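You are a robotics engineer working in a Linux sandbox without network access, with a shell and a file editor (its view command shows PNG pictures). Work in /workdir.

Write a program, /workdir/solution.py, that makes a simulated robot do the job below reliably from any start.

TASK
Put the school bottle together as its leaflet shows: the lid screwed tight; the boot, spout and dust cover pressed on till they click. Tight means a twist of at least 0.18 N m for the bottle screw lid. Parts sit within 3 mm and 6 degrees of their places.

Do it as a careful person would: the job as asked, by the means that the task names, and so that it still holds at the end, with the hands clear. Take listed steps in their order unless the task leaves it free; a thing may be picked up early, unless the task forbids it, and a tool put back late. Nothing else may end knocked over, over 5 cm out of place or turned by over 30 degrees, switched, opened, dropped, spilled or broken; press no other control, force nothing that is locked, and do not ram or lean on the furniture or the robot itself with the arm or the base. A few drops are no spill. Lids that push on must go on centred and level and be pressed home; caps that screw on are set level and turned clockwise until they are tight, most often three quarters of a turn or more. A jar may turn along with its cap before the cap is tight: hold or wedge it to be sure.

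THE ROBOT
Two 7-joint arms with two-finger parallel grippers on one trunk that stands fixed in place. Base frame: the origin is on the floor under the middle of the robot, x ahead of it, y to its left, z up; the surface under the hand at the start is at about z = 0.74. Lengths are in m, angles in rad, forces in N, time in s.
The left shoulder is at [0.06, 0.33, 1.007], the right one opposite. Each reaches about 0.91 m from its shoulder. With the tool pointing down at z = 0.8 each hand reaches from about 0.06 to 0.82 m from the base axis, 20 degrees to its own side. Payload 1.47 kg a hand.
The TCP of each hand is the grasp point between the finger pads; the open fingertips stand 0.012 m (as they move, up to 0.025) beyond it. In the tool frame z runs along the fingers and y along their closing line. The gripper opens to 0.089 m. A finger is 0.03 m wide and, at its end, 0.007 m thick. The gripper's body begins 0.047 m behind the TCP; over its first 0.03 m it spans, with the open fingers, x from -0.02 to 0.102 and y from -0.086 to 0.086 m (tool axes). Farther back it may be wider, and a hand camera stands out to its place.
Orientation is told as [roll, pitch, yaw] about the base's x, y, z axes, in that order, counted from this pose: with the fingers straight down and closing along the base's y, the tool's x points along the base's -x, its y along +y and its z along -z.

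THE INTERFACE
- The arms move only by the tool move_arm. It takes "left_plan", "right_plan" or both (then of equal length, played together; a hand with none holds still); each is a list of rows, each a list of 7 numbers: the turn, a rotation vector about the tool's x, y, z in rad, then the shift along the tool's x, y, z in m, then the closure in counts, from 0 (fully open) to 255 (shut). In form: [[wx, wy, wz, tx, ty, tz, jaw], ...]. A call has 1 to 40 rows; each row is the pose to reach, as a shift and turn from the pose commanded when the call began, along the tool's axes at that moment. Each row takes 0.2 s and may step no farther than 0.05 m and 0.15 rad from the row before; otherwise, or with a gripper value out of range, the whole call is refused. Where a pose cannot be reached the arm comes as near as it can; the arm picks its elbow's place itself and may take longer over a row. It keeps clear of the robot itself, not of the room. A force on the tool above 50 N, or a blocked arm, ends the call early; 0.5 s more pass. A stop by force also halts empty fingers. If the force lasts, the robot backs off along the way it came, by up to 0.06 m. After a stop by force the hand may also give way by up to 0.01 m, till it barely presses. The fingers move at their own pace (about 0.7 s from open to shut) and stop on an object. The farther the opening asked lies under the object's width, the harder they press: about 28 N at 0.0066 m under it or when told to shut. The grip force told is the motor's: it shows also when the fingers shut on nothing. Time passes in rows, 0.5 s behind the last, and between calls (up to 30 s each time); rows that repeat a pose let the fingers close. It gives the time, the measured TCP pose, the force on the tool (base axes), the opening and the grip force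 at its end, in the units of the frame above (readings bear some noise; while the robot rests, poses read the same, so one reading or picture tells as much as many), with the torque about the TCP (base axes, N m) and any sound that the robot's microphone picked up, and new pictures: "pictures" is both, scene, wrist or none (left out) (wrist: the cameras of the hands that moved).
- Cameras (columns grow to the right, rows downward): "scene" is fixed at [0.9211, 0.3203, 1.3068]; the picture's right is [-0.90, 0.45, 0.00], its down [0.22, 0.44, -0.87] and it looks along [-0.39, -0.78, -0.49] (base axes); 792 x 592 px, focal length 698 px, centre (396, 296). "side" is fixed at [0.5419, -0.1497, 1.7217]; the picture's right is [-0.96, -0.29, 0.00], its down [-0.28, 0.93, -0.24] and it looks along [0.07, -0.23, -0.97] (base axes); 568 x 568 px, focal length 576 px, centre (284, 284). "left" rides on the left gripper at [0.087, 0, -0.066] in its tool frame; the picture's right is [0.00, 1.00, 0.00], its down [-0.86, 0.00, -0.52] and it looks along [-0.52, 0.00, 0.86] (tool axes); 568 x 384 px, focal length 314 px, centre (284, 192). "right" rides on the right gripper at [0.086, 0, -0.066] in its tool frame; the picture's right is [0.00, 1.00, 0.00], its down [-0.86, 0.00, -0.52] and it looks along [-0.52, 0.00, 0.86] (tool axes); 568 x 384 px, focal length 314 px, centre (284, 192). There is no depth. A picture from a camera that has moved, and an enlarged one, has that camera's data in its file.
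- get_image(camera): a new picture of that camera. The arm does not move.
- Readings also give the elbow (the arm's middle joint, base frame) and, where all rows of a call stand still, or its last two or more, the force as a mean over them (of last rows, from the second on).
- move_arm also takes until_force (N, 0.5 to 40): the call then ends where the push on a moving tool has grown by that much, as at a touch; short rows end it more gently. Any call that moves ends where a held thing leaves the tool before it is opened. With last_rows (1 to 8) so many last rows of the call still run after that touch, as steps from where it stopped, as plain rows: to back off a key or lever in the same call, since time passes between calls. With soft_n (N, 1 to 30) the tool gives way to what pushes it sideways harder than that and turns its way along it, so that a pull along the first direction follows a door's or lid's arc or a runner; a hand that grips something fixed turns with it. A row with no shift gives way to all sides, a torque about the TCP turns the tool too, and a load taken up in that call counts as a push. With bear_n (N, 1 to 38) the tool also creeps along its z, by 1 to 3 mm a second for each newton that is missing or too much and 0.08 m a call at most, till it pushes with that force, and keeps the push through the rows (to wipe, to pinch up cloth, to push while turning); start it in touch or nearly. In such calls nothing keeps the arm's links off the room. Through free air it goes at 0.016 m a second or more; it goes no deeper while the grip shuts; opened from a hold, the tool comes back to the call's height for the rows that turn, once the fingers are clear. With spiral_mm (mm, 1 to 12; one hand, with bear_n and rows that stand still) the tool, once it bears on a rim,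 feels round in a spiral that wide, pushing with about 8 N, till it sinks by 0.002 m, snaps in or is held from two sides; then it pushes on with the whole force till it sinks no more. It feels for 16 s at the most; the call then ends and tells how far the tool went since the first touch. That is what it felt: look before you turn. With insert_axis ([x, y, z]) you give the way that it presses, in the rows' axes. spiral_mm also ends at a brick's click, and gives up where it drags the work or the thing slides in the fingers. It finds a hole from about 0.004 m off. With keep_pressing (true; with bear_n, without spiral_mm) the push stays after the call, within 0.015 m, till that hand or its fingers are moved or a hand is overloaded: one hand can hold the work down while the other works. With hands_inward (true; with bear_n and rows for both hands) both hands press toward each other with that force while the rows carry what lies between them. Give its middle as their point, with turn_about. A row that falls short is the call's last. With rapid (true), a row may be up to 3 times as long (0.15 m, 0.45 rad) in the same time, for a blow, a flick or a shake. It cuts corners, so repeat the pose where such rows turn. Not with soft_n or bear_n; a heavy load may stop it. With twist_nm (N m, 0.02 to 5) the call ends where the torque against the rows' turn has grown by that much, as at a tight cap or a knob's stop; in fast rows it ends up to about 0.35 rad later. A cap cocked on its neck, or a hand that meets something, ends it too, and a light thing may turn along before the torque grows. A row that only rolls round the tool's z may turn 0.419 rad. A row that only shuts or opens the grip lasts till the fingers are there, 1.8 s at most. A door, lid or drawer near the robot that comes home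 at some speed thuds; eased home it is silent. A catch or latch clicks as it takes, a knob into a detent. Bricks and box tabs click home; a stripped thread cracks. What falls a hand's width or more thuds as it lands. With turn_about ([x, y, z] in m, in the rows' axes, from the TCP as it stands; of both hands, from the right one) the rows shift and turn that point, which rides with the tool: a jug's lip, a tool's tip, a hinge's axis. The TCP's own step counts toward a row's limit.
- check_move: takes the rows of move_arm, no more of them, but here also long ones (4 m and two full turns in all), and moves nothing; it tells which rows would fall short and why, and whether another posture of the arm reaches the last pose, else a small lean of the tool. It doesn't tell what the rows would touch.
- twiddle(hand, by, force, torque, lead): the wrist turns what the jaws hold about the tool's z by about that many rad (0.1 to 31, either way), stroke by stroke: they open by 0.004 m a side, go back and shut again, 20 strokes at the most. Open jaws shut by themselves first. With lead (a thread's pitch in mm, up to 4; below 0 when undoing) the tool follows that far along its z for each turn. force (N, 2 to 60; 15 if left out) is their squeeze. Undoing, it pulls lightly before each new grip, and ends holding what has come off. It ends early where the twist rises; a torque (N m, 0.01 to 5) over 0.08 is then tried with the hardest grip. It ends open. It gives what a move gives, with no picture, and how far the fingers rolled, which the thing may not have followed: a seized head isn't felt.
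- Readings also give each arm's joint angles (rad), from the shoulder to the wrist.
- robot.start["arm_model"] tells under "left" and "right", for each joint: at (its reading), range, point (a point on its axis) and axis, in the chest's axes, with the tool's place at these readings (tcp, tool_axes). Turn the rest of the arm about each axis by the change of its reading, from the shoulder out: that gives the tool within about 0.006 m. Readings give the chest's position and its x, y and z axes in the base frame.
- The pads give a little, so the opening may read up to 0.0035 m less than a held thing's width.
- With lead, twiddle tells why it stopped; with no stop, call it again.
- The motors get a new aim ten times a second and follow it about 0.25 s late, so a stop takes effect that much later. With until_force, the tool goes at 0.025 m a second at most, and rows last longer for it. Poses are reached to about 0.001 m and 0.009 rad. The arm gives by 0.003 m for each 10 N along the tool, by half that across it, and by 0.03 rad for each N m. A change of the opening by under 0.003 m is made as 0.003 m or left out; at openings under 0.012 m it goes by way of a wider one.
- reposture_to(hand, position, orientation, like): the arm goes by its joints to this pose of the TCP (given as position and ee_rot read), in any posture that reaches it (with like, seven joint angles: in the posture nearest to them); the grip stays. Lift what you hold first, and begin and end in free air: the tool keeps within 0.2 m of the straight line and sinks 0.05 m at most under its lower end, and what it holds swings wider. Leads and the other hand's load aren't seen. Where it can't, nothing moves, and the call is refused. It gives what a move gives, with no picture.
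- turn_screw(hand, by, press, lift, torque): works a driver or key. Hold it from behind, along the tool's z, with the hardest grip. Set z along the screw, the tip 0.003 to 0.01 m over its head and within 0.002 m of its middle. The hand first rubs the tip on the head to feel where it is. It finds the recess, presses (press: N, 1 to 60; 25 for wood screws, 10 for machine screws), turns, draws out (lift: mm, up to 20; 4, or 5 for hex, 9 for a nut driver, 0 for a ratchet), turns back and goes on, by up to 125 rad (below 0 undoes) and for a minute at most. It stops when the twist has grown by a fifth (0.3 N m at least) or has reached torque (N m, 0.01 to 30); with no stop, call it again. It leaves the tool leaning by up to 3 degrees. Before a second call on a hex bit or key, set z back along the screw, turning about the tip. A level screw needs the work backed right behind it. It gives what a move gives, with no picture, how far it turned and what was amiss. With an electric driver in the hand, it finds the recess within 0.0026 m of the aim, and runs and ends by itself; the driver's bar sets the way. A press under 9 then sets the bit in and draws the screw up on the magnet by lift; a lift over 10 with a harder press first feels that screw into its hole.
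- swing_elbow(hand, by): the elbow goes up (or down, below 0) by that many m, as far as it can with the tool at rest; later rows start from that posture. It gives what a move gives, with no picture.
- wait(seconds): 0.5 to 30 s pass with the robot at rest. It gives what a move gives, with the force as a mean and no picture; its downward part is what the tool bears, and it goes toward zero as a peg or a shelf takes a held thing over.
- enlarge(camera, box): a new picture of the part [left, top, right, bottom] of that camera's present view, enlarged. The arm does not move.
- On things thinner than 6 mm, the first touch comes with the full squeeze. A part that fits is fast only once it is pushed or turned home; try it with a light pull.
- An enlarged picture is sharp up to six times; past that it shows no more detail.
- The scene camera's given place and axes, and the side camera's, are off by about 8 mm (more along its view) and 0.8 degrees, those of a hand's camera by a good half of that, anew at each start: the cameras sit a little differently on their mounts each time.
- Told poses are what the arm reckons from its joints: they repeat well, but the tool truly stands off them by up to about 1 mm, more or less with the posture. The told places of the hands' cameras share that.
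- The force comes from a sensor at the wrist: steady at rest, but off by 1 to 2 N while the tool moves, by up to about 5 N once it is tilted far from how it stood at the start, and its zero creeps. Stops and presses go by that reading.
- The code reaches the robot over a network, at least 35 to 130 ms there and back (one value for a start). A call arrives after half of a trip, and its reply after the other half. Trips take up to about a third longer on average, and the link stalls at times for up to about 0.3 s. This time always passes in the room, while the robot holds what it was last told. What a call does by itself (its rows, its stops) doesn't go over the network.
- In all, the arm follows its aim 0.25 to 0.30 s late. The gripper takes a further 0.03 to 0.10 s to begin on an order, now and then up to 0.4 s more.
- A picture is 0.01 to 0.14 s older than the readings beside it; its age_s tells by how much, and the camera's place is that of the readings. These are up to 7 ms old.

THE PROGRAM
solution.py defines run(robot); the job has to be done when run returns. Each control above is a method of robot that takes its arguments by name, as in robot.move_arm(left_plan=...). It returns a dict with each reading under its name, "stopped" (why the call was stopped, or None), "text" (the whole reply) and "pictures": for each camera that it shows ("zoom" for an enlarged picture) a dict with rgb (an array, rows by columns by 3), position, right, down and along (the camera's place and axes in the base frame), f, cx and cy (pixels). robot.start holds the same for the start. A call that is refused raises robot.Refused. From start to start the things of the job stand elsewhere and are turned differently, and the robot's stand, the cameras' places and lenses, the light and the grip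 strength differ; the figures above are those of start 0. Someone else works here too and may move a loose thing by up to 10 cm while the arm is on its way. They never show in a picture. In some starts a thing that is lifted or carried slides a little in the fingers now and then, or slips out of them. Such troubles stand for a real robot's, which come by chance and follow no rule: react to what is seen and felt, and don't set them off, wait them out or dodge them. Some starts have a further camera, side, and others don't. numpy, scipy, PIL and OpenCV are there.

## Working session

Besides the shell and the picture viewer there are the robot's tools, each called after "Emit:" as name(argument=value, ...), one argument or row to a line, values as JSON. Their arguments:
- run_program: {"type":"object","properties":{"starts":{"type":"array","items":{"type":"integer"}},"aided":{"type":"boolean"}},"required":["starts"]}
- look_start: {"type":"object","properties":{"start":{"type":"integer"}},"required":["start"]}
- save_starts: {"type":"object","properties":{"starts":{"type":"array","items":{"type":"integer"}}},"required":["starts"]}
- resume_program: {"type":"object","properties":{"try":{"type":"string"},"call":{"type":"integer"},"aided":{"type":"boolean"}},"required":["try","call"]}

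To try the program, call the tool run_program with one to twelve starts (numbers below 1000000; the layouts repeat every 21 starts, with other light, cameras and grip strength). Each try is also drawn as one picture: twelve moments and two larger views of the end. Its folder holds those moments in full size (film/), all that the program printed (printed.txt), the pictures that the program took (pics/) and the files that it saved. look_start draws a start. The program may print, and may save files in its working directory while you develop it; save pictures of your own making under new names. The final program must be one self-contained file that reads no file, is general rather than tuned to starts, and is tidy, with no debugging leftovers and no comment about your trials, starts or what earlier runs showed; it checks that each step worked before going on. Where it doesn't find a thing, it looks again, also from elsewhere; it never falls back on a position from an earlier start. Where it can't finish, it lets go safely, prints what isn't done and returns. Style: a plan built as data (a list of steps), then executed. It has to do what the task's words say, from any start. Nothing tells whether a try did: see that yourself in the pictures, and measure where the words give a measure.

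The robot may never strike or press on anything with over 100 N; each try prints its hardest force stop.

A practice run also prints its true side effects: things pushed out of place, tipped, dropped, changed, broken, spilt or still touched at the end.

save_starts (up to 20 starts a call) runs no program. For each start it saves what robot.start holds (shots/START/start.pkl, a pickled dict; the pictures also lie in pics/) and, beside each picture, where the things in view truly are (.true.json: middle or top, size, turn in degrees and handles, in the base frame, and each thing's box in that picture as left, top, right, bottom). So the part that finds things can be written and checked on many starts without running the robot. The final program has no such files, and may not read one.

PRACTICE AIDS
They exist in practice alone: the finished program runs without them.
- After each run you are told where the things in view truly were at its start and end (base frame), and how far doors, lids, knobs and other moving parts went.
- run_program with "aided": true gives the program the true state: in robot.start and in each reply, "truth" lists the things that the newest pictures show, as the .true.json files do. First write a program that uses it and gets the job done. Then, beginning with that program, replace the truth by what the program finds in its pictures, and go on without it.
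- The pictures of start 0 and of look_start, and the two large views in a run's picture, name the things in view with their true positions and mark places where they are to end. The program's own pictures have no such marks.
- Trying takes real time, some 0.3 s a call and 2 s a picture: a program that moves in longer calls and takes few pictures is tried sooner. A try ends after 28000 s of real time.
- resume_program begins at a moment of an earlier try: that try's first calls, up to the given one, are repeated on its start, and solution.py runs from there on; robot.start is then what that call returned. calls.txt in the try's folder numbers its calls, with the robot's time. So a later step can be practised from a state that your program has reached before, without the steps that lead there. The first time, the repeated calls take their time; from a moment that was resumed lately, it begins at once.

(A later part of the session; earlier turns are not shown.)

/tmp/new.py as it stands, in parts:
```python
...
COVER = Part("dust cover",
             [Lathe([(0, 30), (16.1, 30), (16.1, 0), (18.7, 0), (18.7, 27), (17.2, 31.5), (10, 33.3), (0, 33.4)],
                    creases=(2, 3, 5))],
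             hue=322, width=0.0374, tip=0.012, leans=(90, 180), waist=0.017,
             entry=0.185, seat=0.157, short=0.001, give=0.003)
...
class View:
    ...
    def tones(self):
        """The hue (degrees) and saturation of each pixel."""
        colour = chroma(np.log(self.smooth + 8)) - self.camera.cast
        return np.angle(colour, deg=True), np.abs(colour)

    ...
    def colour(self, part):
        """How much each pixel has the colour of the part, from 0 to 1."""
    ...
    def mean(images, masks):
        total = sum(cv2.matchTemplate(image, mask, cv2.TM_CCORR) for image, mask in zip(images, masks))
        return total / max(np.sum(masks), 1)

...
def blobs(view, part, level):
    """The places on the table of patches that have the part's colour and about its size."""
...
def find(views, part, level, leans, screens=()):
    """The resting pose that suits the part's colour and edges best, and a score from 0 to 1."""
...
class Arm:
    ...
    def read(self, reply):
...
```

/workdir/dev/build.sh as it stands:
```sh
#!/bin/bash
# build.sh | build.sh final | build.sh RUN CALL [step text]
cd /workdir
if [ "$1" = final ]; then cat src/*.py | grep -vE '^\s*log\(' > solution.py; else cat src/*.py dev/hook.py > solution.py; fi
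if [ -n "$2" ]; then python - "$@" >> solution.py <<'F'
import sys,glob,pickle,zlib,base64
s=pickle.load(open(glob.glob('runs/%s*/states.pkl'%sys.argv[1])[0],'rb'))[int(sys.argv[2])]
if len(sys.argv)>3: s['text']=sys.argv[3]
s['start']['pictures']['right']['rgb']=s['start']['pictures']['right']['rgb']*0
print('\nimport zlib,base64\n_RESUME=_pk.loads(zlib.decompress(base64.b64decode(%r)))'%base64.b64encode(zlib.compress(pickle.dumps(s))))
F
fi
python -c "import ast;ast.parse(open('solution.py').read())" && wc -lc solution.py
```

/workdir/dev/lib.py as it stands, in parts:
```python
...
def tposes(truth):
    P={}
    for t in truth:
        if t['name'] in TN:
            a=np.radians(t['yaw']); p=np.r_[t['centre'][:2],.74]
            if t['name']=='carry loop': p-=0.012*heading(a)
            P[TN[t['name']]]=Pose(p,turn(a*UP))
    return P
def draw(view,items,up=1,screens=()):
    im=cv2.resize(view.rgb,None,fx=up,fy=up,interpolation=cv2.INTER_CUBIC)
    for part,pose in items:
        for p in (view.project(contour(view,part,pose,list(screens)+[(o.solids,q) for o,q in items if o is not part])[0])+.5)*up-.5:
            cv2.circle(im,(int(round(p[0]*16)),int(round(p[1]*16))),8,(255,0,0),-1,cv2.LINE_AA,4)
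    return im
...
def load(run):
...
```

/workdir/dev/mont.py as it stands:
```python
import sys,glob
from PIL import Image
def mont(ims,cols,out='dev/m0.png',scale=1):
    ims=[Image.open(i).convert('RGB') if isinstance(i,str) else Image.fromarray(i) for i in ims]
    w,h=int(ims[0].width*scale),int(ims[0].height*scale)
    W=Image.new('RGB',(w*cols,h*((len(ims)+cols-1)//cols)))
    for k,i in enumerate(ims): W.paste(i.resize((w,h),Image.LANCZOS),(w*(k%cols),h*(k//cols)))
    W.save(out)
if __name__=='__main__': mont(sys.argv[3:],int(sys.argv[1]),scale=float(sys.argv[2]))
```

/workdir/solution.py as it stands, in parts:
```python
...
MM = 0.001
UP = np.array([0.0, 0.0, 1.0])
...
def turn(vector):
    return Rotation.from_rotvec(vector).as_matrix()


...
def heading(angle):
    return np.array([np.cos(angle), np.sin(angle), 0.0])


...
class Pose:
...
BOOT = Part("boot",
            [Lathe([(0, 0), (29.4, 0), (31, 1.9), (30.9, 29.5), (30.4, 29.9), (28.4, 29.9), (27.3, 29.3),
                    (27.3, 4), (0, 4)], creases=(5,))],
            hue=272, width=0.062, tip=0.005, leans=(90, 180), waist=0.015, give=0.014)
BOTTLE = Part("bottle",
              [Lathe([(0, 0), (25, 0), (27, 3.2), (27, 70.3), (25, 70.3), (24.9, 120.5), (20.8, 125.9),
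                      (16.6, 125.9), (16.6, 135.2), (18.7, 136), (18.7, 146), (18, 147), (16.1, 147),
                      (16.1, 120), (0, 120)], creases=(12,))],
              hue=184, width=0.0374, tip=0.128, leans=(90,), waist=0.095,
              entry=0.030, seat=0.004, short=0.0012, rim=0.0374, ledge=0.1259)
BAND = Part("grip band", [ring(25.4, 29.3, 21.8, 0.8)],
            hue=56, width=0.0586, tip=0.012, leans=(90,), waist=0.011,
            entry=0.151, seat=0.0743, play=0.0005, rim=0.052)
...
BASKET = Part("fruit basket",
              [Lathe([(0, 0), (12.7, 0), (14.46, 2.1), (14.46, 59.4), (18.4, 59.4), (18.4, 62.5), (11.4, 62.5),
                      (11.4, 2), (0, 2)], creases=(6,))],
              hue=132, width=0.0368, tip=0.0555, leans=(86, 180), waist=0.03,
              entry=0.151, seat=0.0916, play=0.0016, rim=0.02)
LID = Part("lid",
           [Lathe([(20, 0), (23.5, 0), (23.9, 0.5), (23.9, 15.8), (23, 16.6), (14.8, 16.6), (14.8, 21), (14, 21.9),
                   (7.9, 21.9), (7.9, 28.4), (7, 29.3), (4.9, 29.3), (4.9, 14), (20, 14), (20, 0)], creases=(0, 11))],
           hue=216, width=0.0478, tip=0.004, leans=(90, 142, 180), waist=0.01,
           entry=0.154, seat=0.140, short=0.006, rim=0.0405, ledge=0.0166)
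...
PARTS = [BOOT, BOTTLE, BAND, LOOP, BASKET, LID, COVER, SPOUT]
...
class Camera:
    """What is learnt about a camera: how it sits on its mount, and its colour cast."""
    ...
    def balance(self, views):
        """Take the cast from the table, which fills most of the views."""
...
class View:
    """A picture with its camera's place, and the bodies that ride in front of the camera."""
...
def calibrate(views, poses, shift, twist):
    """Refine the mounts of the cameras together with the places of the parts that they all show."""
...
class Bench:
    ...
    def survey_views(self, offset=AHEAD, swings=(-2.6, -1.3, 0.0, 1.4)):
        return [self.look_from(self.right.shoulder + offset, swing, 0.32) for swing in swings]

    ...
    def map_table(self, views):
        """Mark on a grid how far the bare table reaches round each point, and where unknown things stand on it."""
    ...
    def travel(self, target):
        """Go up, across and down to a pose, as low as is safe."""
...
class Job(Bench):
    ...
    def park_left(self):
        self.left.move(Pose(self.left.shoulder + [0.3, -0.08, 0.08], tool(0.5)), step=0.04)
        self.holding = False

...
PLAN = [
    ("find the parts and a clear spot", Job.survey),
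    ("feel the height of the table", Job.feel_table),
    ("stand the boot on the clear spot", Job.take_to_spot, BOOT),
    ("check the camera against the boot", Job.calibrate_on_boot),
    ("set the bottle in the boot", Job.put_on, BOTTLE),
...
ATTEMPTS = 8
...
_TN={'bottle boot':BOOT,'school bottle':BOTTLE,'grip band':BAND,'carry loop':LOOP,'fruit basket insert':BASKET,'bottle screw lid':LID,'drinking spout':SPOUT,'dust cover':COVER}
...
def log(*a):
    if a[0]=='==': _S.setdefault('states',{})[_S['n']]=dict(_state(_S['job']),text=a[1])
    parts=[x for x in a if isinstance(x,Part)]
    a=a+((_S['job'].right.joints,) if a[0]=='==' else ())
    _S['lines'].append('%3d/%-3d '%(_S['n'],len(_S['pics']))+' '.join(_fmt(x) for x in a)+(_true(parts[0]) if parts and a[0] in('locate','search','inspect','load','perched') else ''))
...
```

View /workdir/start0/pics/000_right.png

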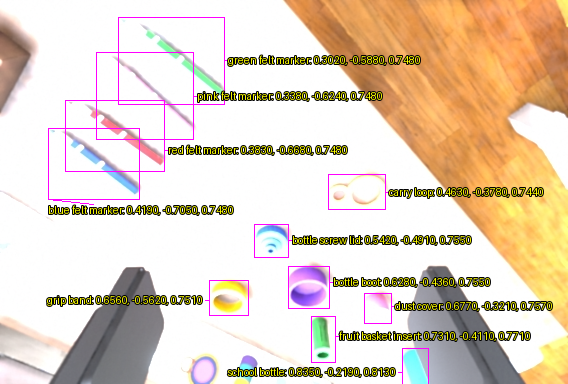

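```bash
cd /workdir; cat dev/lib.py | head -50; sed -n '175,345p' src/30_view.py | grep -vE '^\s*log\('
```

```text
import glob,pickle,sys,time,json
sys.path.insert(0,'/workdir/dev')
from mont import mont
for _f in sorted(glob.glob('/workdir/src/*.py')): exec(compile(open(_f).read(),_f,'exec'))
np.set_printoptions(precision=2,suppress=True,linewidth=200)
TN={'bottle boot':BOOT,'school bottle':BOTTLE,'grip band':BAND,'carry loop':LOOP,'fruit basket insert':BASKET,'bottle screw lid':LID,'drinking spout':SPOUT,'dust cover':COVER}
def tposes(truth):
    P={}
    for t in truth:
        if t['name'] in TN:
            a=np.radians(t['yaw']); p=np.r_[t['centre'][:2],.74]
            if t['name']=='carry loop': p-=0.012*heading(a)
            P[TN[t['name']]]=Pose(p,turn(a*UP))
    return P
def draw(view,items,up=1,screens=()):
    im=cv2.resize(view.rgb,None,fx=up,fy=up,interpolation=cv2.INTER_CUBIC)
    for part,pose in items:
        for p in (view.project(contour(view,part,pose,list(screens)+[(o.solids,q) for o,q in items if o is not part])[0])+.5)*up-.5:
            cv2.circle(im,(int(round(p[0]*16)),int(round(p[1]*16))),8,(255,0,0),-1,cv2.LINE_AA,4)
    return im
def fingers0(p,R,w=.0888):
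    e=0.012+np.sqrt(0.055**2-(0.035465-(0.0889-w)/2)**2)-0.042039
    return [([Box((-.017,.017),(s*w/2,s*(w/2+.018)),(-.06,e+.001)) for s in(-1,1)],Pose(p,R))]
PN={p.name:p for p in PARTS}
def load(run):
    import os
    d=sorted(glob.glob('/workdir/runs/%s*'%run))[0]; out=[None]
    for e in pickle.load(open(d+'/pics.pkl','rb')):
        C=Camera(e['cam']); C.mount=e['mount']; C.cast=e['cast']
        v=View({**e['pic'],'rgb':cv2.imdecode(e['pic']['rgb'],1)},C); v.e=e; N=dict(PN); w=None
        for k,(n,p,R) in enumerate(e.get('work') or []): w=w.plus(N[n],Pose(p,R)) if k else N[n]
        if w: N[w.name]=w
        v.work=w; v.places={N[k]:Pose(*q) for k,q in e['places'].items()}
        if 'hand' in e:
            v.hand=v.told*Pose(*e['hfc']); v.screens=[(fingers(e['width']),v.hand)]
            if e['held']: v.places[PN[e['held'][0]]]=v.hand*Pose(*e['held'][1:])
        out.append(v)
    return out
def show(run,ks,cols=3,scale=1):
    V=load(run); mont([draw(V[k],list(V[k].places.items())) for k in ks],cols,scale=scale)
log=lambda *a:None
    return min(np.maximum(likes, glares).mean(), 5 * np.mean(likes))


def blobs(view, part, level):
    """The places on the table of patches that have the part's colour and about its size."""
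    mask = np.max([view.colour(member) for member in part.members], axis=0) > 0.5
    mask = cv2.morphologyEx(mask.astype(np.uint8), cv2.MORPH_CLOSE, np.ones((3, 3)))
    _, _, stats, centres = cv2.connectedComponentsWithStats(mask)
    found = []
    for (left, top, width, height, area), centre in zip(stats[1:], centres[1:]):
        if area >= 12:
            place = view.on_level(centre, level + part.middle[2])[0]
            size = part.size * view.scale(place)
            if area > 0.12 * size ** 2 and max(width, height) < 3.6 * size and np.linalg.norm(place[:2]) < 1.2:
                around = view.table[max(0, top - 10):top + height + 10, max(0, left - 10):left + width + 10].mean()
                found.append((around * min(area / size ** 2, 0.5), flat(place) + level * UP))
    return [place for _, place in sorted(found, key=lambda item: -item[0])[:5]]


def candidates(views, part, level, leans, screens=()):
    """Resting poses of a part with how well the views bear out each one's colour, best first."""
    found, tried = [], []
    for view in views:
        for place in blobs(view, part, level):
            if any(np.linalg.norm(place - other) < 8 * MM for other in tried):
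                continue
            tried.append(place)
            for lean in leans:
                slid = [slide_to_match(view, part, part.resting(lean, spin, place), part.size, screens)
                        for spin in part.spins(lean, 16)]
                least = max(0.3, max(score for _, score in slid) - 0.1)
                for pose in (pose for pose, score in slid if score > least):
                    scores, shares = np.array([match(other, part, pose, 8 * MM, screens)[1:] for other in views]).T
                    weights = ramp(shares, 0.3, 0.8)
                    found.append((pose, scores @ weights / (weights.sum() + 0.4)))
    return sorted(found, key=lambda item: -item[1])


def find(views, part, level, leans, screens=()):
    """The resting pose that suits the part's colour and edges best, and a score from 0 to 1."""
    best = None, 0.0
    for pose, score in candidates(views, part, level, leans, screens)[:5]:
        pose, support = fit(views, part, pose, ON_TABLE, reach=4 * MM, screens=screens)
        best = max(best, (pose, np.sqrt(max(score, 0) * support)), key=lambda item: item[1])
    return best


def tell_lie(views, closes, part, place, screens):
    """Try every way that a part can rest near a place: the pose whose edges the close views support best."""
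    fits = []
    for lean in np.radians([0, *part.leans]):
        for spin in part.spins(lean, 12):
            pose = part.resting(lean, spin, place)
            pose.p = np.median([slide_to_match(view, part, pose, 0.015, screens)[0].p for view in views], axis=0)
            fits.append(fit(views, part, pose, ON_TABLE, reach=4 * MM, screens=screens))
    lies = []
    for pose, _ in sorted(fits, key=lambda item: -item[1])[:8]:
        supports = [fit([close], part, pose, ON_TABLE, reach=1.5 * MM, screens=screens)[1] for close in closes]
        lies.append((pose, sum(supports) / max(len(closes), 2)))
    return max(lies, key=lambda item: item[1] + 0.05 * (item[0].lean < 0.2))


def contour(view, part, pose, screens):
    """The visible edge points of a part, and how a shift of each moves it across its edge (px per m)."""
    camera, body = view.pose, [(part.solids, pose)]
    lines = [solid.lines(pose.local(camera.p), max(0.7 * MM, 1.5 / view.scale(pose.p))) for solid in part.firm]
    points, tangents, creases = (np.concatenate(column) for column in zip(*lines))
    points = pose.apply(points)
    rays = points - camera.p
    across = unit(np.cross(rays, tangents @ pose.R.T))
    one, other = (first_hit(body, camera.p, rays + sign * 2e-5 * across) for sign in (1, -1))
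    near, far = np.minimum(one, other), np.maximum(one, other)
    keep = (near < 1.03) & ((far > 1.03) | creases & (near > 0.995))
    points, rays, across = points[keep], rays[keep], (across * np.where(one > other, 1, -1)[:, None])[keep]
    backed = creases[keep] | (far[keep] >= first_hit(screens, camera.p, rays))
    in_picture = (across @ camera.R)[:, :2]
    length = np.linalg.norm(in_picture, axis=1, keepdims=True)
    gradient = across / length * view.f / (rays @ camera.axis)[:, None]
    keep = backed & view.sees(points, screens) & view.sees(points + 0.5 * MM * across, screens)
    return points[keep], (in_picture / length)[keep], gradient[keep]


def measure_edges(view, part, pose, reach, screens=()):
    """For each contour point, the offset in px of the picture's edge, and a weight."""
    points, normals, gradient = contour(view, part, pose, screens)
    reach = max(1.5, reach * view.scale(pose.apply(part.middle)))
    ticks = np.arange(-np.ceil(reach) - 2, np.ceil(reach) + 2.1, 0.5)
    xy = view.project(points)[:, None] + normals[:, None] * ticks[:, None]
    values = np.stack([map_coordinates(view.smooth[..., c], [xy[..., 1], xy[..., 0]], order=1, mode="nearest")
                       for c in range(3)], -1)
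    change, ticks = np.linalg.norm(values[:, 2:] - values[:, :-2], axis=2), ticks[1:-1]
    best = np.clip((change * np.exp(-0.5 * (ticks / reach) ** 2)).argmax(1), 2, len(ticks) - 3)
    near = np.take_along_axis(change, best[:, None] + np.arange(-2, 3), 1)
    peak = near - near.min(1, keepdims=True) + 1e-6
    offset = ticks[best] + 0.5 * (peak @ np.arange(-2, 3)) / peak.sum(1)
    return points, gradient, offset, np.clip((near[:, 2] - 4) / 8, 0, 1)


def robust_solve(rows, values, weights, noise, prior, spread):
    """Least squares that discounts outliers, pulled toward `prior` with the given spreads."""
    x = np.zeros(len(prior))
    for _ in range(6):
        w = weights / (1 + ((values - rows @ x) / noise) ** 2) ** 2
        x = np.linalg.solve(rows.T @ (rows * w[:, None]) + np.diag(spread ** -2.0),
                            rows.T @ (w * values) + prior * spread ** -2.0)
    return x


def fit(views, part, pose, spread, axes=np.eye(3), reach=2 * MM, screens=()):
    """Fit a part's edges. `spread` bounds three shifts and three turns along `axes`.

    Returns the pose and the share of the visible contour that an edge supports.
    """
    total, spread, support = np.zeros(6), np.array(spread, float), 0.0
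    if len(part.members) > 1:
        spread[5] = 1e-5    # the firm solids of an assembly are round, so they cannot tell its turn
    for span in np.geomspace(reach, 0.3 * MM, 6).repeat(2):
        centre, rows, values, weights, noise, close = pose.apply(part.middle), [], [], [], [], []
        for view in views:
            points, gradient, offset, weight = measure_edges(view, part, pose, span, screens)
            rows.append(np.c_[gradient @ axes, np.cross(points - centre, gradient) @ axes])
            values.append(offset)
            weights.append(0.2 * weight)
            noise.append(np.full(len(offset), max(1.0, span * view.scale(centre))))
            close.append(weight * (np.abs(offset) < max(0.8, 0.3 * MM * view.scale(centre))))
        if sum(map(len, values)) < 12:
            return pose, 0.0
        step = robust_solve(*map(np.concatenate, (rows, values, weights, noise)), -total, spread)
        total += step
        pose = pose.turned(turn(axes @ step[3:]), centre) + axes @ step[:3]
        support = np.concatenate(close).mean()
    return pose, support


def fit_either(view, part, pose, narrow, wide, axes=np.eye(3), start=None, screens=()):
    """The narrow fit, unless the picture bears out the wide one clearly better."""
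    first = fit([view], part, pose, narrow, axes, 1.5 * MM + part.play, screens)
    second = fit([view], part, start or pose, wide, axes, 1.5 * MM, screens)
    return second if second[1] > first[1] + 0.1 else first


def calibrate(views, poses, shift, twist):
    """Refine the mounts of the cameras together with the places of the parts that they all show."""
    cameras, parts = list(dict.fromkeys(view.camera for view in views)), list(poses)
    first, before = 6 * len(cameras), np.concatenate([camera.mount for camera in cameras])
    spread = np.array(([shift] * 3 + [twist] * 3) * len(cameras) + [0.01, 0.01, 0.3] * len(parts))
    for span in np.geomspace(shift, shift / 8, 6).repeat(2):
        rows, values, weights, noise = [], [], [], []
        for view, (k, part) in itertools.product(views, enumerate(parts)):
            pose, camera, c, p = poses[part], view.pose, 6 * cameras.index(view.camera), first + 3 * k
            screens = [(other.solids, poses[other]) for other in parts if other is not part]
            points, gradient, offset, weight = measure_edges(view, part, pose, span, screens)
            block = np.zeros((len(points), len(spread)))
            block[:, c:c + 6] = -np.c_[gradient @ camera.R, np.cross(points - camera.p, gradient) @ camera.R]
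            block[:, p:p + 3] = np.c_[gradient[:, :2], np.cross(points - pose.p, gradient)[:, 2]]
            rows.append(block)
            values.append(offset)
            weights.append(0.2 * weight)
            noise.append(np.full(len(offset), max(1.0, span * view.scale(pose.p))))
        prior = np.r_[before - np.concatenate([camera.mount for camera in cameras]), np.zeros(3 * len(parts))]
        step = robust_solve(*map(np.concatenate, (rows, values, weights, noise)), prior, spread)
        for camera, change in zip(cameras, step[:first].reshape(-1, 6)):
            camera.mount = camera.mount + change
        for part, (dx, dy, spin) in zip(parts, step[first:].reshape(-1, 3)):
            poses[part] = poses[part].turned(turn(spin * UP), poses[part].p) + [dx, dy, 0]
```

```bash
cd /workdir; cat dev/mont.py | head -20; python - <<'F'
exec(open('dev/lib.py').read())
V=load('060_start0'); print(len(V))
mont([V[k].rgb for k in (1,2,3,4,9,10,20,22,26)],3,scale=.8)
F
```

```text
import sys,glob
from PIL import Image
def mont(ims,cols,out='dev/m0.png',scale=1):
    ims=[Image.open(i).convert('RGB') if isinstance(i,str) else Image.fromarray(i) for i in ims]
    w,h=int(ims[0].width*scale),int(ims[0].height*scale)
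    W=Image.new('RGB',(w*cols,h*((len(ims)+cols-1)//cols)))
    for k,i in enumerate(ims): W.paste(i.resize((w,h),Image.LANCZOS),(w*(k%cols),h*(k//cols)))
    W.save(out)
if __name__=='__main__': mont(sys.argv[3:],int(sys.argv[1]),scale=float(sys.argv[2]))
43
```

View /workdir/dev/m0.png

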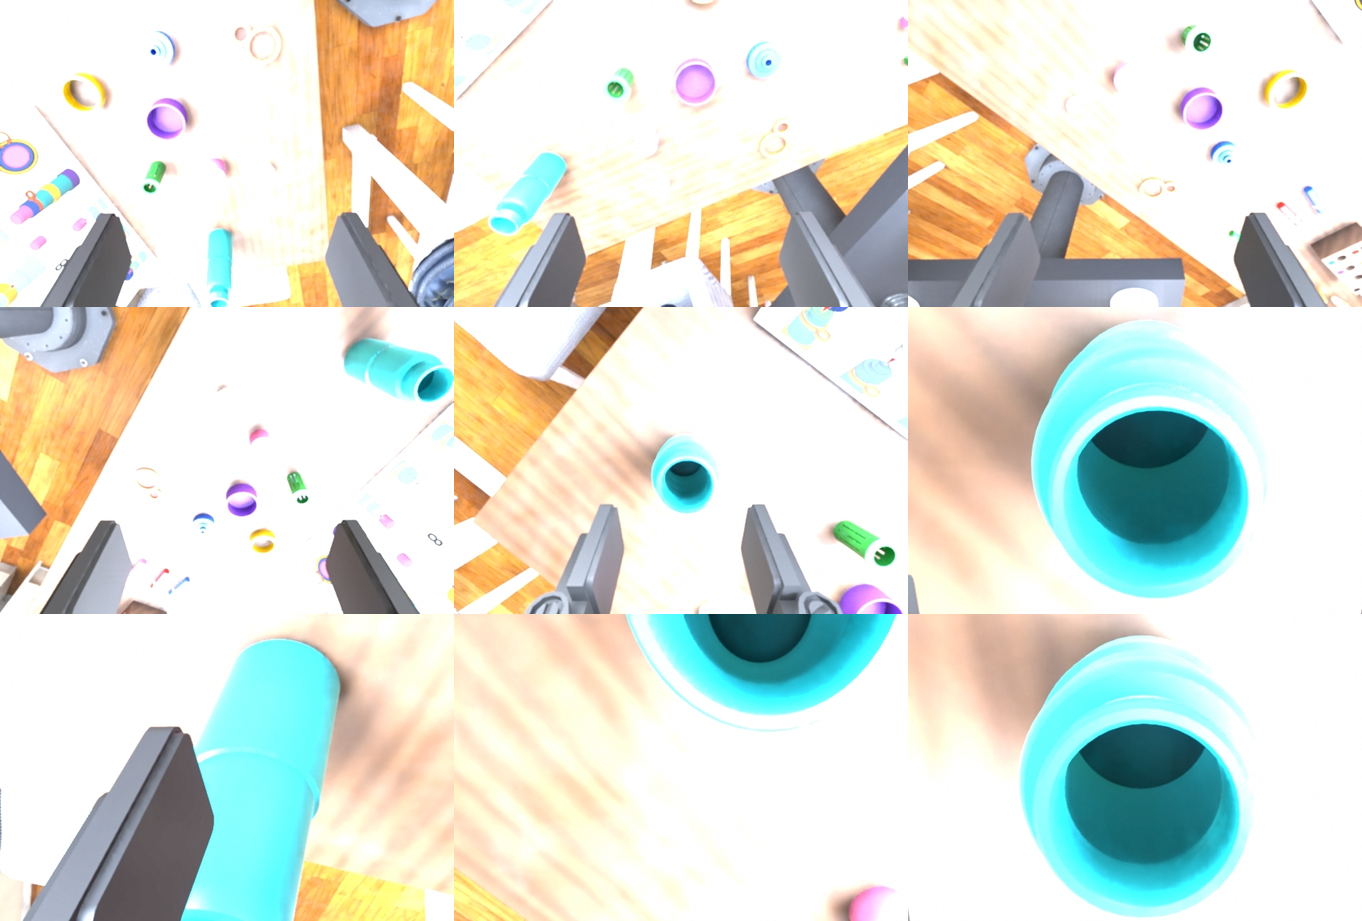

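```bash
cd /workdir; python - <<'F'
import glob,pickle,numpy as np
rows={}
for f in glob.glob('shots/*/start.pkl'):
    s=pickle.load(open(f,'rb')); n=int(f.split('/')[1])
    for c,p in s['pictures'].items():
        im=np.asarray(p['rgb']); rows.setdefault(c,[]).append((round(float((im.min(2)>245).mean()),2),round(float((im.max(2)>250).mean()),2),int(np.median(im)),n))
for c,r in rows.items(): print(c,len(r),sorted(r)[::-1][:8], 'start0',[x for x in r if x[3]==0])
F
```

```text
scene 160 [(0.12, 0.15, 150, 152), (0.12, 0.13, 140, 24), (0.11, 0.14, 127, 124), (0.11, 0.13, 163, 136), (0.1, 0.15, 153, 39), (0.1, 0.15, 146, 118), (0.09, 0.13, 167, 193), (0.09, 0.11, 165, 149)] start0 [(0.01, 0.02, 118, 0)]
right 160 [(0.62, 0.75, 254, 0), (0.07, 0.09, 175, 120), (0.05, 0.05, 165, 155), (0.04, 0.09, 171, 40), (0.04, 0.05, 163, 144), (0.03, 0.07, 170, 150), (0.03, 0.05, 162, 143), (0.02, 0.06, 169, 52)] start0 [(0.62, 0.75, 254, 0)]
left 160 [(0.06, 0.1, 105, 135), (0.04, 0.07, 105, 18), (0.04, 0.07, 103, 132), (0.04, 0.06, 111, 162), (0.04, 0.06, 102, 38), (0.03, 0.06, 107, 184), (0.03, 0.05, 99, 108), (0.03, 0.05, 99, 59)] start0 [(0.0, 0.0, 82, 0)]
side 160 [(0.11, 0.16, 144, 34), (0.09, 0.12, 123, 52), (0.09, 0.1, 144, 118), (0.09, 0.09, 122, 43), (0.08, 0.1, 121, 137), (0.08, 0.09, 150, 32), (0.07, 0.1, 126, 5), (0.07, 0.09, 151, 9)] start0 [(0.03, 0.05, 146, 0)]
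```

```bash
cd /workdir; cat > dev/bleach1.py <<'F'

def _survey(job):
    job.park_left()
    views=job.survey_views()
    P={}
    for t in job.robot.start['truth']:
        if t['name'] in _TN:
            a=np.radians(t['yaw']); p=np.r_[t['centre'][:2],.74]
            if t['name']=='carry loop': p-=0.012*heading(a)
            P[_TN[t['name']]]=Pose(p,turn(a*UP))
    rough={k:P[k] for k in (BOOT,BOTTLE,BAND,BASKET,LID)}
    calibrate(views,rough,5*MM,0.008); log('mount',job.camera.mount*1e3)
    job.places,job.upright={**P,**rough},set(PARTS)
    job.travel(job.right.rest)
    sc=View(job.robot.get_image(camera='scene')['pictures']['scene'],Camera('scene')); sc.camera.balance([sc])
    job.map_table([sc,sc])
PLAN[0]=('survey',_survey); ATTEMPTS=1
_cov=coverage
def coverage(view,part,pose,screens=(),least=.15):
    c=_cov(view,part,pose,screens,least); log('   cov',part.name,c if c is not None else -1)
    return 1.0
def slide_to_match(view,part,pose,reach,screens=()): return pose,1.0
Job.perched=lambda j,p:False
_fit=fit
def fit(*a,**k):
    p,s=_fit(*a,**k); log('   fit',a[1].name,p,s); return p,0.6+0.4*s
F
dev/build.sh; cat dev/bleach1.py >> solution.py
```

```text
 1745 88109 solution.py
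```

Emit:
run_program(
  starts=[0],
  aided=true,
)

```text
start 0: the program ran to its end; ended at 711 s after 455 calls; force stops 0; side effects: none; picture: runs/061_start0/film.png
truly, at the start (base frame, m): bottle boot middle [0.628, -0.436, 0.755], turned -120.0 degrees; grip band middle [0.656, -0.562, 0.751], turned -36.0 degrees; carry loop middle [0.463, -0.378, 0.744], turned -85.0 degrees; fruit basket insert middle [0.731, -0.411, 0.771], turned -61.0 degrees; school bottle middle [0.835, -0.219, 0.813], turned -171.0 degrees; bottle screw lid middle [0.542, -0.491, 0.755], turned -123.0 degrees; drinking spout middle [0.631, -0.238, 0.752], turned -135.0 degrees; dust cover middle [0.677, -0.321, 0.757], turned -164.0 degrees; green felt marker middle [0.302, -0.588, 0.748], turned -41.0 degrees; pink felt marker middle [0.338, -0.624, 0.748], turned -48.0 degrees; red felt marker middle [0.383, -0.668, 0.748], turned -43.0 degrees; purple marker cap middle [0.194, -0.648, 0.759], turned -45.0 degrees; yellow marker cap middle [0.238, -0.691, 0.759], turned -45.0 degrees; blue felt marker middle [0.419, -0.705, 0.748], turned -49.0 degrees; red marker cap middle [0.154, -0.687, 0.759], turned -45.0 degrees; pink marker cap middle [0.198, -0.731, 0.759], turned -45.0 degrees
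truly, at the end (base frame, m): bottle boot middle [0.516, -0.258, 0.755], turned -103.0 degrees; grip band middle [0.516, -0.258, 0.825], turned -3.0 degrees; carry loop middle [0.509, -0.268, 0.873], turned -125.0 degrees; fruit basket insert middle [0.516, -0.258, 0.862], turned -43.0 degrees; school bottle middle [0.516, -0.258, 0.817], turned -173.0 degrees; bottle screw lid middle [0.516, -0.258, 0.895], turned 153.0 degrees; drinking spout middle [0.516, -0.258, 0.913], turned -132.0 degrees; dust cover middle [0.516, -0.258, 0.914], turned -140.0 degrees; green felt marker middle [0.302, -0.588, 0.748], turned -41.0 degrees; packed supply bin middle [0.673, 0.43, 0.906], turned -51.0 degrees; pink felt marker middle [0.338, -0.624, 0.748], turned -48.0 degrees; red felt marker middle [0.383, -0.668, 0.748], turned -43.0 degrees; backpack middle [0.632, 0.379, 0.796], turned 135.0 degrees
done
```

```bash
cd /workdir; grep -vE "  press|pushed|  fit|   cov|turn|tighten|either" runs/061_start0/log.txt | cut -c1-150 | sed 's/== \(.*\) \[.*/== \1/' | head -90
```

```text
  0/0   == survey
 14/4   mount [-3.6 -1.9 -11.0 -1.8 6.4 3.1]
 19/5   == feel the height of the table
 19/5   spot [0.51 -0.26 0.74] 0.0521
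 23/5   table -0.0004
 24/5   == stand the boot on the clear spot
 24/5   spot [0.51 -0.26 0.74] 0.0521
 24/5   grasp boot -1.80 [0.00 0.00 0.00] 0.26
 30/7   locate boot [632.3 -438.5 739.6] 1.00 0.70 T[628 -436 740] tilt 0
 35/9   locate boot [635.4 -435.9 739.6] 1.00 0.67 T[628 -436 740] tilt 0
 37/9   closed boot 0.0474 11.40 [1.60 -0.90 2.30] [-2.53 -1.00 2.11 1.68 0.98 1.06 1.24]
 42/9   stand [0.11 0.55 0.10] 0.0466 [-1.86 -0.72 2.00 2.23 0.96 0.83 1.12]
 44/9   == check the camera against the boot
 59/15  mount [-1.6 -2.9 1.5 -1.8 6.4 3.1] [0.89 0.90 0.86]
 59/15  locate boot [510.8 -263.7 739.6] 0 0 T[510 -264 740] tilt 0
 59/15  == set the bottle in the boot
 59/15  grasp bottle 0.20 [0.00 0.42 0.00] 0.44
 65/17  locate bottle [835.9 -219.6 739.6] 1.00 0.81 T[835 -219 740] tilt 0
 70/19  locate bottle [835.4 -219.3 739.6] 1.00 0.78 T[835 -219 740] tilt 0
 72/19  closed bottle 0.0366 27.90 [0.00 -0.20 0.00] [-2.65 -1.05 2.39 0.98 0.89 0.96 -0.58]
 79/21  load bottle 0.81 1.00 T[458 -283 782] tilt 0
 80/22  locate boot [509.3 -262.4 739.6] 1.00 0.78 T[510 -264 740] tilt 0
 84/22  lowered bottle [1.16 0.41 0.60] [0.00 0.00 0.40] 0.0366
 87/23  there boot 1.00
 94/25  inspect bottle [512.1 -261.7 739.6] 0.83 off [0.14 -0.42 -0.00] 0.0020 0.81 1.00 T[511 -262 745] tilt 0
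 94/25  == press the bottle into the boot
 98/27  locate assembled bottle [512.3 -261.8 739.6] 1.00 0.87 T[511 -262 745] tilt 0
110/27     ! heard: snap [-1.86 -0.11 2.00 2.20 0.13 0.90 -0.30]
117/29  inspect bottle [512.2 -261.7 739.6] 0.81 off [0.01 -0.48 0.00] 0.0051 0.83 1.00 T[511 -262 744] tilt 0
117/29  == slide the grip band down the bottle
117/29  grasp grip band -1.00 [0.00 0.00 0.00] 0.22
123/31  locate grip band [657.1 -561.3 739.6] 1.00 0.93 T[656 -562 740] tilt 0
128/33  locate grip band [657.3 -561.3 739.6] 1.00 0.88 T[656 -562 740] tilt 0
129/33  closed grip band 0.0588 27.70 [0.30 -0.10 0.00] [-2.90 -1.08 2.20 1.37 0.90 1.15 0.56]
136/35  load grip band 0.87 1.00 T[511 -262 744] tilt 0
137/36  locate assembled bottle [512.1 -261.2 739.6] 1.00 0.76 T[511 -262 744] tilt 0
143/36  lowered grip band [0.34 -0.44 1.71] [-0.10 0.10 0.30] 0.0588
146/37  there assembled bottle 1.00
153/39  inspect grip band [512.5 -261.1 739.6] 0.79 off [1.14 1.33 -0.00] 0.0051 0.67 1.00 T[512 -261 814] tilt 0
153/39  == lay the carry loop round the neck
153/39  grasp carry loop -1.69 [0.00 0.00 0.00] 0.0136
159/41  locate carry loop [463.3 -366.5 739.6] 1.00 0.88 T[462 -366 740] tilt 0
164/43  locate carry loop [463.2 -366.9 739.6] 1.00 0.90 T[462 -366 740] tilt 0
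166/43  closed carry loop 0.0474 27.60 [0.10 -0.10 0.10] [-1.97 -0.61 1.93 2.41 0.93 0.73 1.02]
173/45  load carry loop 0.83 1.00 T[511 -261 744] tilt 0
174/46  locate assembled bottle [513.1 -261.9 739.6] 1.00 0.76 T[511 -261 744] tilt 0
179/46  lowered carry loop [0.40 0.13 -0.19] [-0.30 0.30 0.00] 0.0474
182/47  there assembled bottle 1.00
189/49  inspect carry loop [512.4 -261.1 739.6] 0.78 off [1.07 0.26 0.00] 0.0042 0.77 1.00 T[512 -261 869] tilt 0
189/49  == hang the fruit basket in the mouth
189/49  grasp fruit basket -2.60 [0.00 0.00 0.00] 0.22
195/51  locate fruit basket [732.0 -411.1 739.6] 1.00 0.95 T[731 -411 740] tilt 0
200/53  locate fruit basket [732.2 -411.6 739.6] 1.00 0.91 T[731 -411 740] tilt 0
202/53  closed fruit basket 0.0366 28.30 [0.10 -0.10 0.30] [-2.72 -1.21 2.01 1.09 1.04 1.38 2.20]
209/55  load fruit basket 0.93 1.00 T[511 -262 744] tilt 0
210/56  locate assembled bottle [512.8 -261.7 739.6] 1.00 0.76 T[511 -262 744] tilt 0
215/56  lowered fruit basket [0.1 0.5 3.8] [0.00 0.20 0.30] 0.0366
218/57  there assembled bottle 1.00
225/59  inspect fruit basket [512.3 -260.7 739.6] 0.81 off [1.79 0.31 -0.00] 0.0037 0.88 1.00 T[512 -262 831] tilt 0
225/59  == set the lid on the neck
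225/59  grasp lid -2.00 [0.00 0.00 0.00] 0.27
231/61  locate lid [542.8 -491.0 739.6] 1.00 0.89 T[542 -491 740] tilt 0
236/63  locate lid [542.9 -491.2 739.6] 1.00 0.98 T[542 -491 740] tilt 0
240/63  closed lid 0.0481 27.90 [0.10 0.00 0.00] [-2.49 -0.81 2.08 2.02 0.94 0.90 1.39]
249/65  load lid 0.85 1.00 T[511 -262 744] tilt 0
250/66  locate assembled bottle [513.1 -261.2 739.6] 1.00 0.86 T[511 -262 744] tilt 0
255/66  lowered lid [0.0 -0.2 12.6] [0.20 0.30 -0.20] 0.0481
260/67  there assembled bottle 1.00
267/69  inspect lid [513.2 -258.5 739.6] 0.77 off [0.60 -0.45 -0.00] 0.0042 0.75 1.00 T[512 -259 886] tilt 0
267/69  == hold the bottle and screw the lid tight
276/71  locate assembled bottle [513.3 -258.3 739.6] 1.00 0.78 T[512 -259 744] tilt 0
281/71  left [-0.48 -0.27 -0.13] 0.0529 27.70 [0.80 -0.30 2.30]
285/73  locate assembled bottle [514.9 -259.1 739.6] 1.00 0.72 T[513 -259 744] tilt 0
315/73     ! stopped in row 8 (right hand): the torque grew by the amount asked; the commanded pose is now the measured one [-1.72 -0.14 1.85 2.17 0.1
321/73  screwed 12.64 True
326/75  inspect lid [515.8 -258.8 739.6] 0.74 off [-0.51 0.28 0.00] 0.0046 0.87 1.00 T[515 -259 880] tilt 1
326/75  == let go of the bottle
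330/75  == set the spout on the lid
330/75  grasp spout 0.40 [0.00 0.00 0.00] 0.0013
336/77  locate spout [632.3 -238.5 739.6] 1.00 0.83 T[631 -238 740] tilt 0
341/79  locate spout [632.3 -238.3 739.6] 1.00 0.80 T[631 -238 740] tilt 0
345/79  closed spout 0.0233 27.90 [0.20 -0.10 0.40] [-2.30 -0.85 2.31 1.72 0.77 0.94 -0.87]
352/81  load spout 0.92 1.00 T[514 -259 744] tilt 0
353/82  locate assembled bottle [515.1 -259.3 739.6] 1.00 0.77 T[514 -259 744] tilt 0
358/82  lowered spout [0.6 -0.0 8.0] [-0.30 -0.10 0.70] 0.0233
370/84  load spout 0.83 1.00 T[514 -259 744] tilt 0
371/85  locate assembled bottle [515.1 -259.5 739.6] 1.00 0.77 T[514 -259 744] tilt 0
376/85  lowered spout [0.8 0.7 3.0] [-0.30 -0.10 1.00] 0.0233
379/86  there assembled bottle 1.00
386/88  inspect spout [515.8 -259.7 739.6] 0.76 off [-0.51 -0.96 0.00] 0.0051 0.76 1.00 T[514 -259 903] tilt 0
```

```bash
cd /workdir; python - <<'F'
L=open('runs/061_start0/log.txt').read().split('\n'); out=[]; fits=[]; covs=[]
for l in L:
    t=l.split()
    if len(t)<2: continue
    if t[1]=='fit': fits.append(t[-1][:4])
    elif t[1]=='cov': covs.append(t[2][:4]+':'+t[-1][:4])
    elif t[1] in('locate','load','inspect','there'):
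        out.append('%s %s %s f=%s c=%s'%(t[0].split('/')[-1],t[1],t[2][:6],','.join(fits[-2:]),covs[-1] if covs else '')); fits=[]; covs=[]
print(' | '.join(out))
F
```

```text
7 locate boot f=0.25,0.24 c=boot:0.58 | 9 locate boot f=0.16,0.17 c=boot:0.64 | 15 locate boot f=0.75,0.65 c= | 17 locate bottle f=0.48,0.51 c=bott:0.83 | 19 locate bottle f=0.42,0.46 c=bott:0.82 | 21 load bottle f=0.52,0.54 c=bott:0.93 | 22 locate boot f=0.47,0.46 c=boot:0.61 | 23 there boot f= c=boot:0.72 | 25 inspect bottle f=0.54,0.55 c=bott:0.96 | 27 locate assemb f=0.59,0.66 c=asse:0.91 | 29 inspect bottle f=0.57,0.58 c=bott:0.96 | 31 locate grip f=0.51,0.82 c=grip:0.72 | 33 locate grip f=0.46,0.70 c=grip:0.91 | 35 load grip f=0.40,0.68 c=grip:1.00 | 36 locate assemb f=0.54,0.40 c=asse:0.97 | 37 there assemb f= c=asse:0.51 | 39 inspect grip f=0.19,0.28 c=grip:0.09 | 41 locate carry f=0.55,0.70 c=carr:0.45 | 43 locate carry f=0.57,0.76 c=carr:0.80 | 45 load carry f=0.56,0.65 c=carr:0.87 | 46 locate assemb f=0.23,0.39 c=asse:0.85 | 47 there assemb f= c=asse:0.74 | 49 inspect carry f=0.43,0.46 c=carr:0.45 | 51 locate fruit f=0.48,0.87 c=frui:0.48 | 53 locate fruit f=0.63,0.78 c=frui:0.56 | 55 load fruit f=0.82,0.83 c=frui:0.57 | 56 locate assemb f=0.28,0.41 c=asse:0.48 | 57 there assemb f= c=asse:0.65 | 59 inspect fruit f=0.69,0.90 c=frui:0.62 | 61 locate lid f=0.66,0.73 c=lid:0.16 | 63 locate lid f=0.86,0.94 c=lid:0.41 | 65 load lid f=0.64,0.64 c=lid:0.96 | 66 locate assemb f=0.74,0.64 c=asse:0.84 | 67 there assemb f= c=asse:0.84 | 69 inspect lid f=0.38,0.49 c=lid:0.92 | 71 locate assemb f=0.40,0.46 c=asse:0.91 | 73 locate assemb f=0.39,0.30 c=asse:0.50 | 75 inspect lid f=0.68,0.72 c=lid:0.55 | 77 locate spout f=0.22,0.58 c=spou:0.96 | 79 locate spout f=0.48,0.50 c=spou:0.96 | 81 load spout f=0.51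,0.79 c=spou:0.97 | 82 locate assemb f=0.42,0.44 c=asse:0.79 | 84 load spout f=0.57,0.72 c=spou:0.95 | 85 locate assemb f=0.41,0.42 c=asse:0.79 | 86 there assemb f= c=asse:0.78 | 88 inspect spout f=0.41,0.58 c=spou:0.96 | 90 locate assemb f=0.40,0.44 c=asse:0.81 | 92 inspect spout f=0.57,0.61 c=spou:0.94 | 94 locate dust f=0.28,0.49 c=dust:0.29 | 96 locate dust f=0.51,0.60 c=dust:0.72 | 98 load dust f=0.52,0.56 c=dust:0.87 | 99 locate assemb f=0.35,0.45 c=asse:0.78 | 100 there assemb f= c=asse:0.85 | 102 inspect dust f=0.30,0.40 c=dust:0.95 | 104 inspect dust f=0.36,0.37 c=dust:0.94
```

```bash
cd /workdir; cat > dev/t11.py <<'F'
exec(open('dev/lib.py').read())
V=load('061_start0'); H=V[1:5]; S=V[5]
T=tposes(json.load(open('start0/pics/000_scene.true.json')) if os.path.exists('start0/pics/000_scene.true.json') else S.e['read']['truth']) if (os:=__import__('os')) else 0
cam=Camera('right')
for v in H: v.camera=cam
S.camera=Camera('scene'); S.screens=[]; S.camera.balance([S])
def rep(views,name):
    out={}
    for p in PARTS:
        pose,s=find(views,p,.74,[0.0]); 
        print(name,p.name,'%.2f'%s,pose and ((pose.p-T[p].p)*1e3)[:2],end=' | ')
        if s>.45: out[p]=pose
    print(); return out
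a=rep(H,'H'); b=rep([S],'S')
print([round(float((v.smooth.min(2)>248).mean()),2) for v in H])
mont([draw(S,list(b.items()))],1)
F
python dev/t11.py
```

```text
H boot 0.36 [0.96 1.67] | H bottle 0.44 [0.99 0.05] | H grip band 0.37 [4.69 2.06] | H carry loop 0.10 [140.62 431.11] | H fruit basket 0.28 [-0.76 -0.21] | H lid 0.35 [-68.1  659.98] | H dust cover 0.00 None | H spout 0.52 [-611.83 -348.01] | 
S boot 0.66 [-10.79   1.97] | S bottle 0.71 [-8.13  1.33] | S grip band 0.59 [-11.4    0.33] | S carry loop 0.66 [-12.32   3.27] | S fruit basket 0.62 [-10.74  -0.71] | S lid 0.71 [-12.95   2.14] | S dust cover 0.34 [  75.7  -368.23] | S spout 0.63 [-9.89  2.34] | 
[0.57, 0.53, 0.47, 0.59]
```

View /workdir/dev/m0.png

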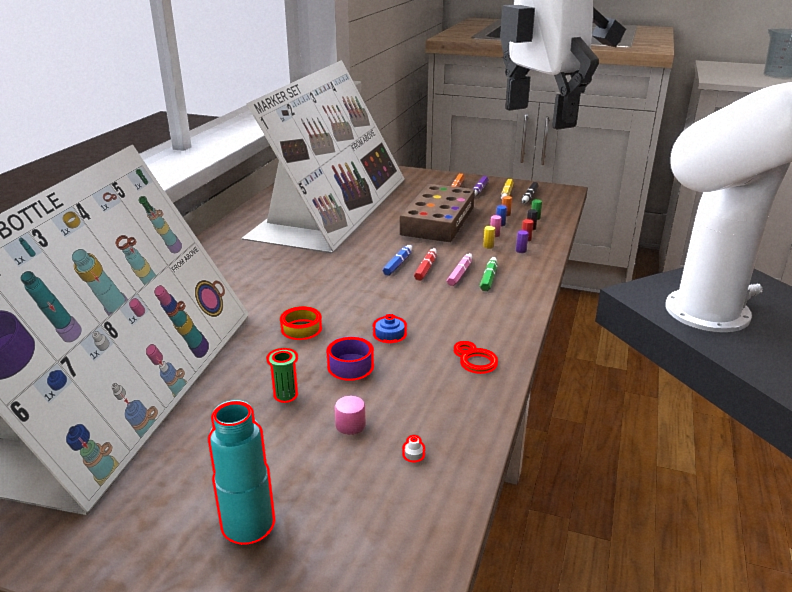

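```bash
cd /workdir; cat > dev/t12.py <<'F'
exec(open('dev/lib.py').read())
V=load('061_start0'); S=V[5]; S.camera=Camera('scene'); S.screens=[]; S.camera.balance([S])
print(S.camera.cast,[ (np.round(S.tones[0][y,x]),np.round(S.tones[1][y,x],2)) for x,y in((350,405),(345,420),(358,420),(400,400),(330,480),(450,300))])
g=lambda a:np.repeat((a*255).astype(np.uint8)[...,None],3,2)
print(blobs(S,COVER,.74))
mont([g(S.colour(COVER)),g(S.table),g(S.wood)],3,scale=.55)
F
python dev/t12.py
```

```text
(-0.087053195-0.06703286j) [(np.float32(-29.0), np.float32(0.21)), (np.float32(-23.0), np.float32(0.68)), (np.float32(-17.0), np.float32(0.73)), (np.float32(22.0), np.float32(0.26)), (np.float32(20.0), np.float32(0.23)), (np.float32(24.0), np.float32(0.31))]
[array([ 0.35, -0.59,  0.74]), array([ 0.35, -1.08,  0.74]), array([ 0.08, -0.94,  0.74]), array([ 0.82, -0.73,  0.74]), array([ 0.75, -0.69,  0.74])]
```

View /workdir/dev/m0.png

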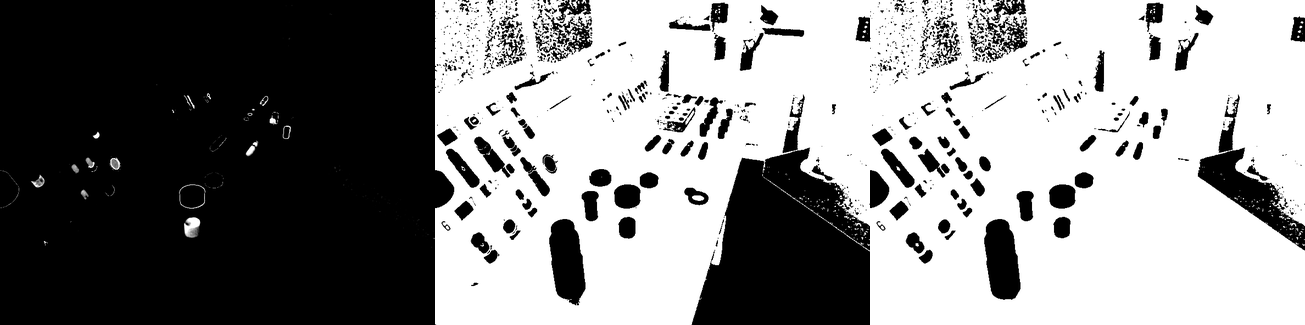

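```bash
cd /workdir; head -c 150 shots/1/pics/*scene.true.json; echo; sed -i "s/T=tposes(json.load(open(glob.glob('shots\/%d\/pics\/\*scene.true.json'%n)\[0\])))/J=json.load(open(glob.glob('shots\/%d\/pics\/*scene.true.json'%n)[0])); T=tposes(next(v for v in J.values() if isinstance(v,list)))/" dev/t13.py; time python dev/t13.py 2>&1 | tail -22
```

```text
{"time_s": 0.0, "things": [{"name": "bottle boot", "centre": [0.612, -0.397, 0.755], "size": [0.062, 0.062, 0.03], "yaw": -155.0, "tilt": 0, "foot_top
0 (8) [] off 11 spread 3 || [] off 11 spread 3
1 (8) [] off 19 spread 9 || [] off 19 spread 9
2 (8) ['spout'] off 24 spread 6 || ['spout'] off 24 spread 6
3 (8) ['spout'] off 9 spread 4 || ['spout'] off 9 spread 4
4 (8) [] off 16 spread 4 || [] off 16 spread 4
5 (8) [] off 34 spread 6 || [] off 34 spread 6
6 (8) [] off 11 spread 4 || [] off 11 spread 4
7 (8) ['spout'] off 39 spread 5 || ['spout'] off 39 spread 5
8 (8) ['loop', 'spout'] off 17 spread 3 || ['loop', 'spout'] off 17 spread 3
9 (8) [] off 33 spread 12 || [] off 33 spread 12
10 (8) ['boot', 'lid', 'spout', 'cover'] off 25 spread 7 || ['spout'] off 28 spread 10
11 (8) ['spout'] off 29 spread 6 || ['spout'] off 29 spread 6
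12 (8) [] off 8 spread 5 || [] off 8 spread 5
13 (8) [] off 8 spread 4 || ['spout'] off 9 spread 5
14 (8) [] off 10 spread 4 || [] off 10 spread 4
15 (8) [] off 20 spread 12 || [] off 20 spread 12
16 (8) ['band', 'lid', 'spout', 'cover'] off 5 spread 2 || ['band', 'lid', 'spout', 'cover'] off 5 spread 2
17 (8) [] off 5 spread 8 || [] off 5 spread 8
18 (8) ['boot', 'loop', 'lid', 'spout', 'cover'] off 16 spread 11 || ['boot', 'lid', 'spout', 'cover'] off 14 spread 9
19 (8) [] off 2 spread 6 || [] off 2 spread 6
real	0m42.931s
user	1m15.472s
sys	0m0.471s
```

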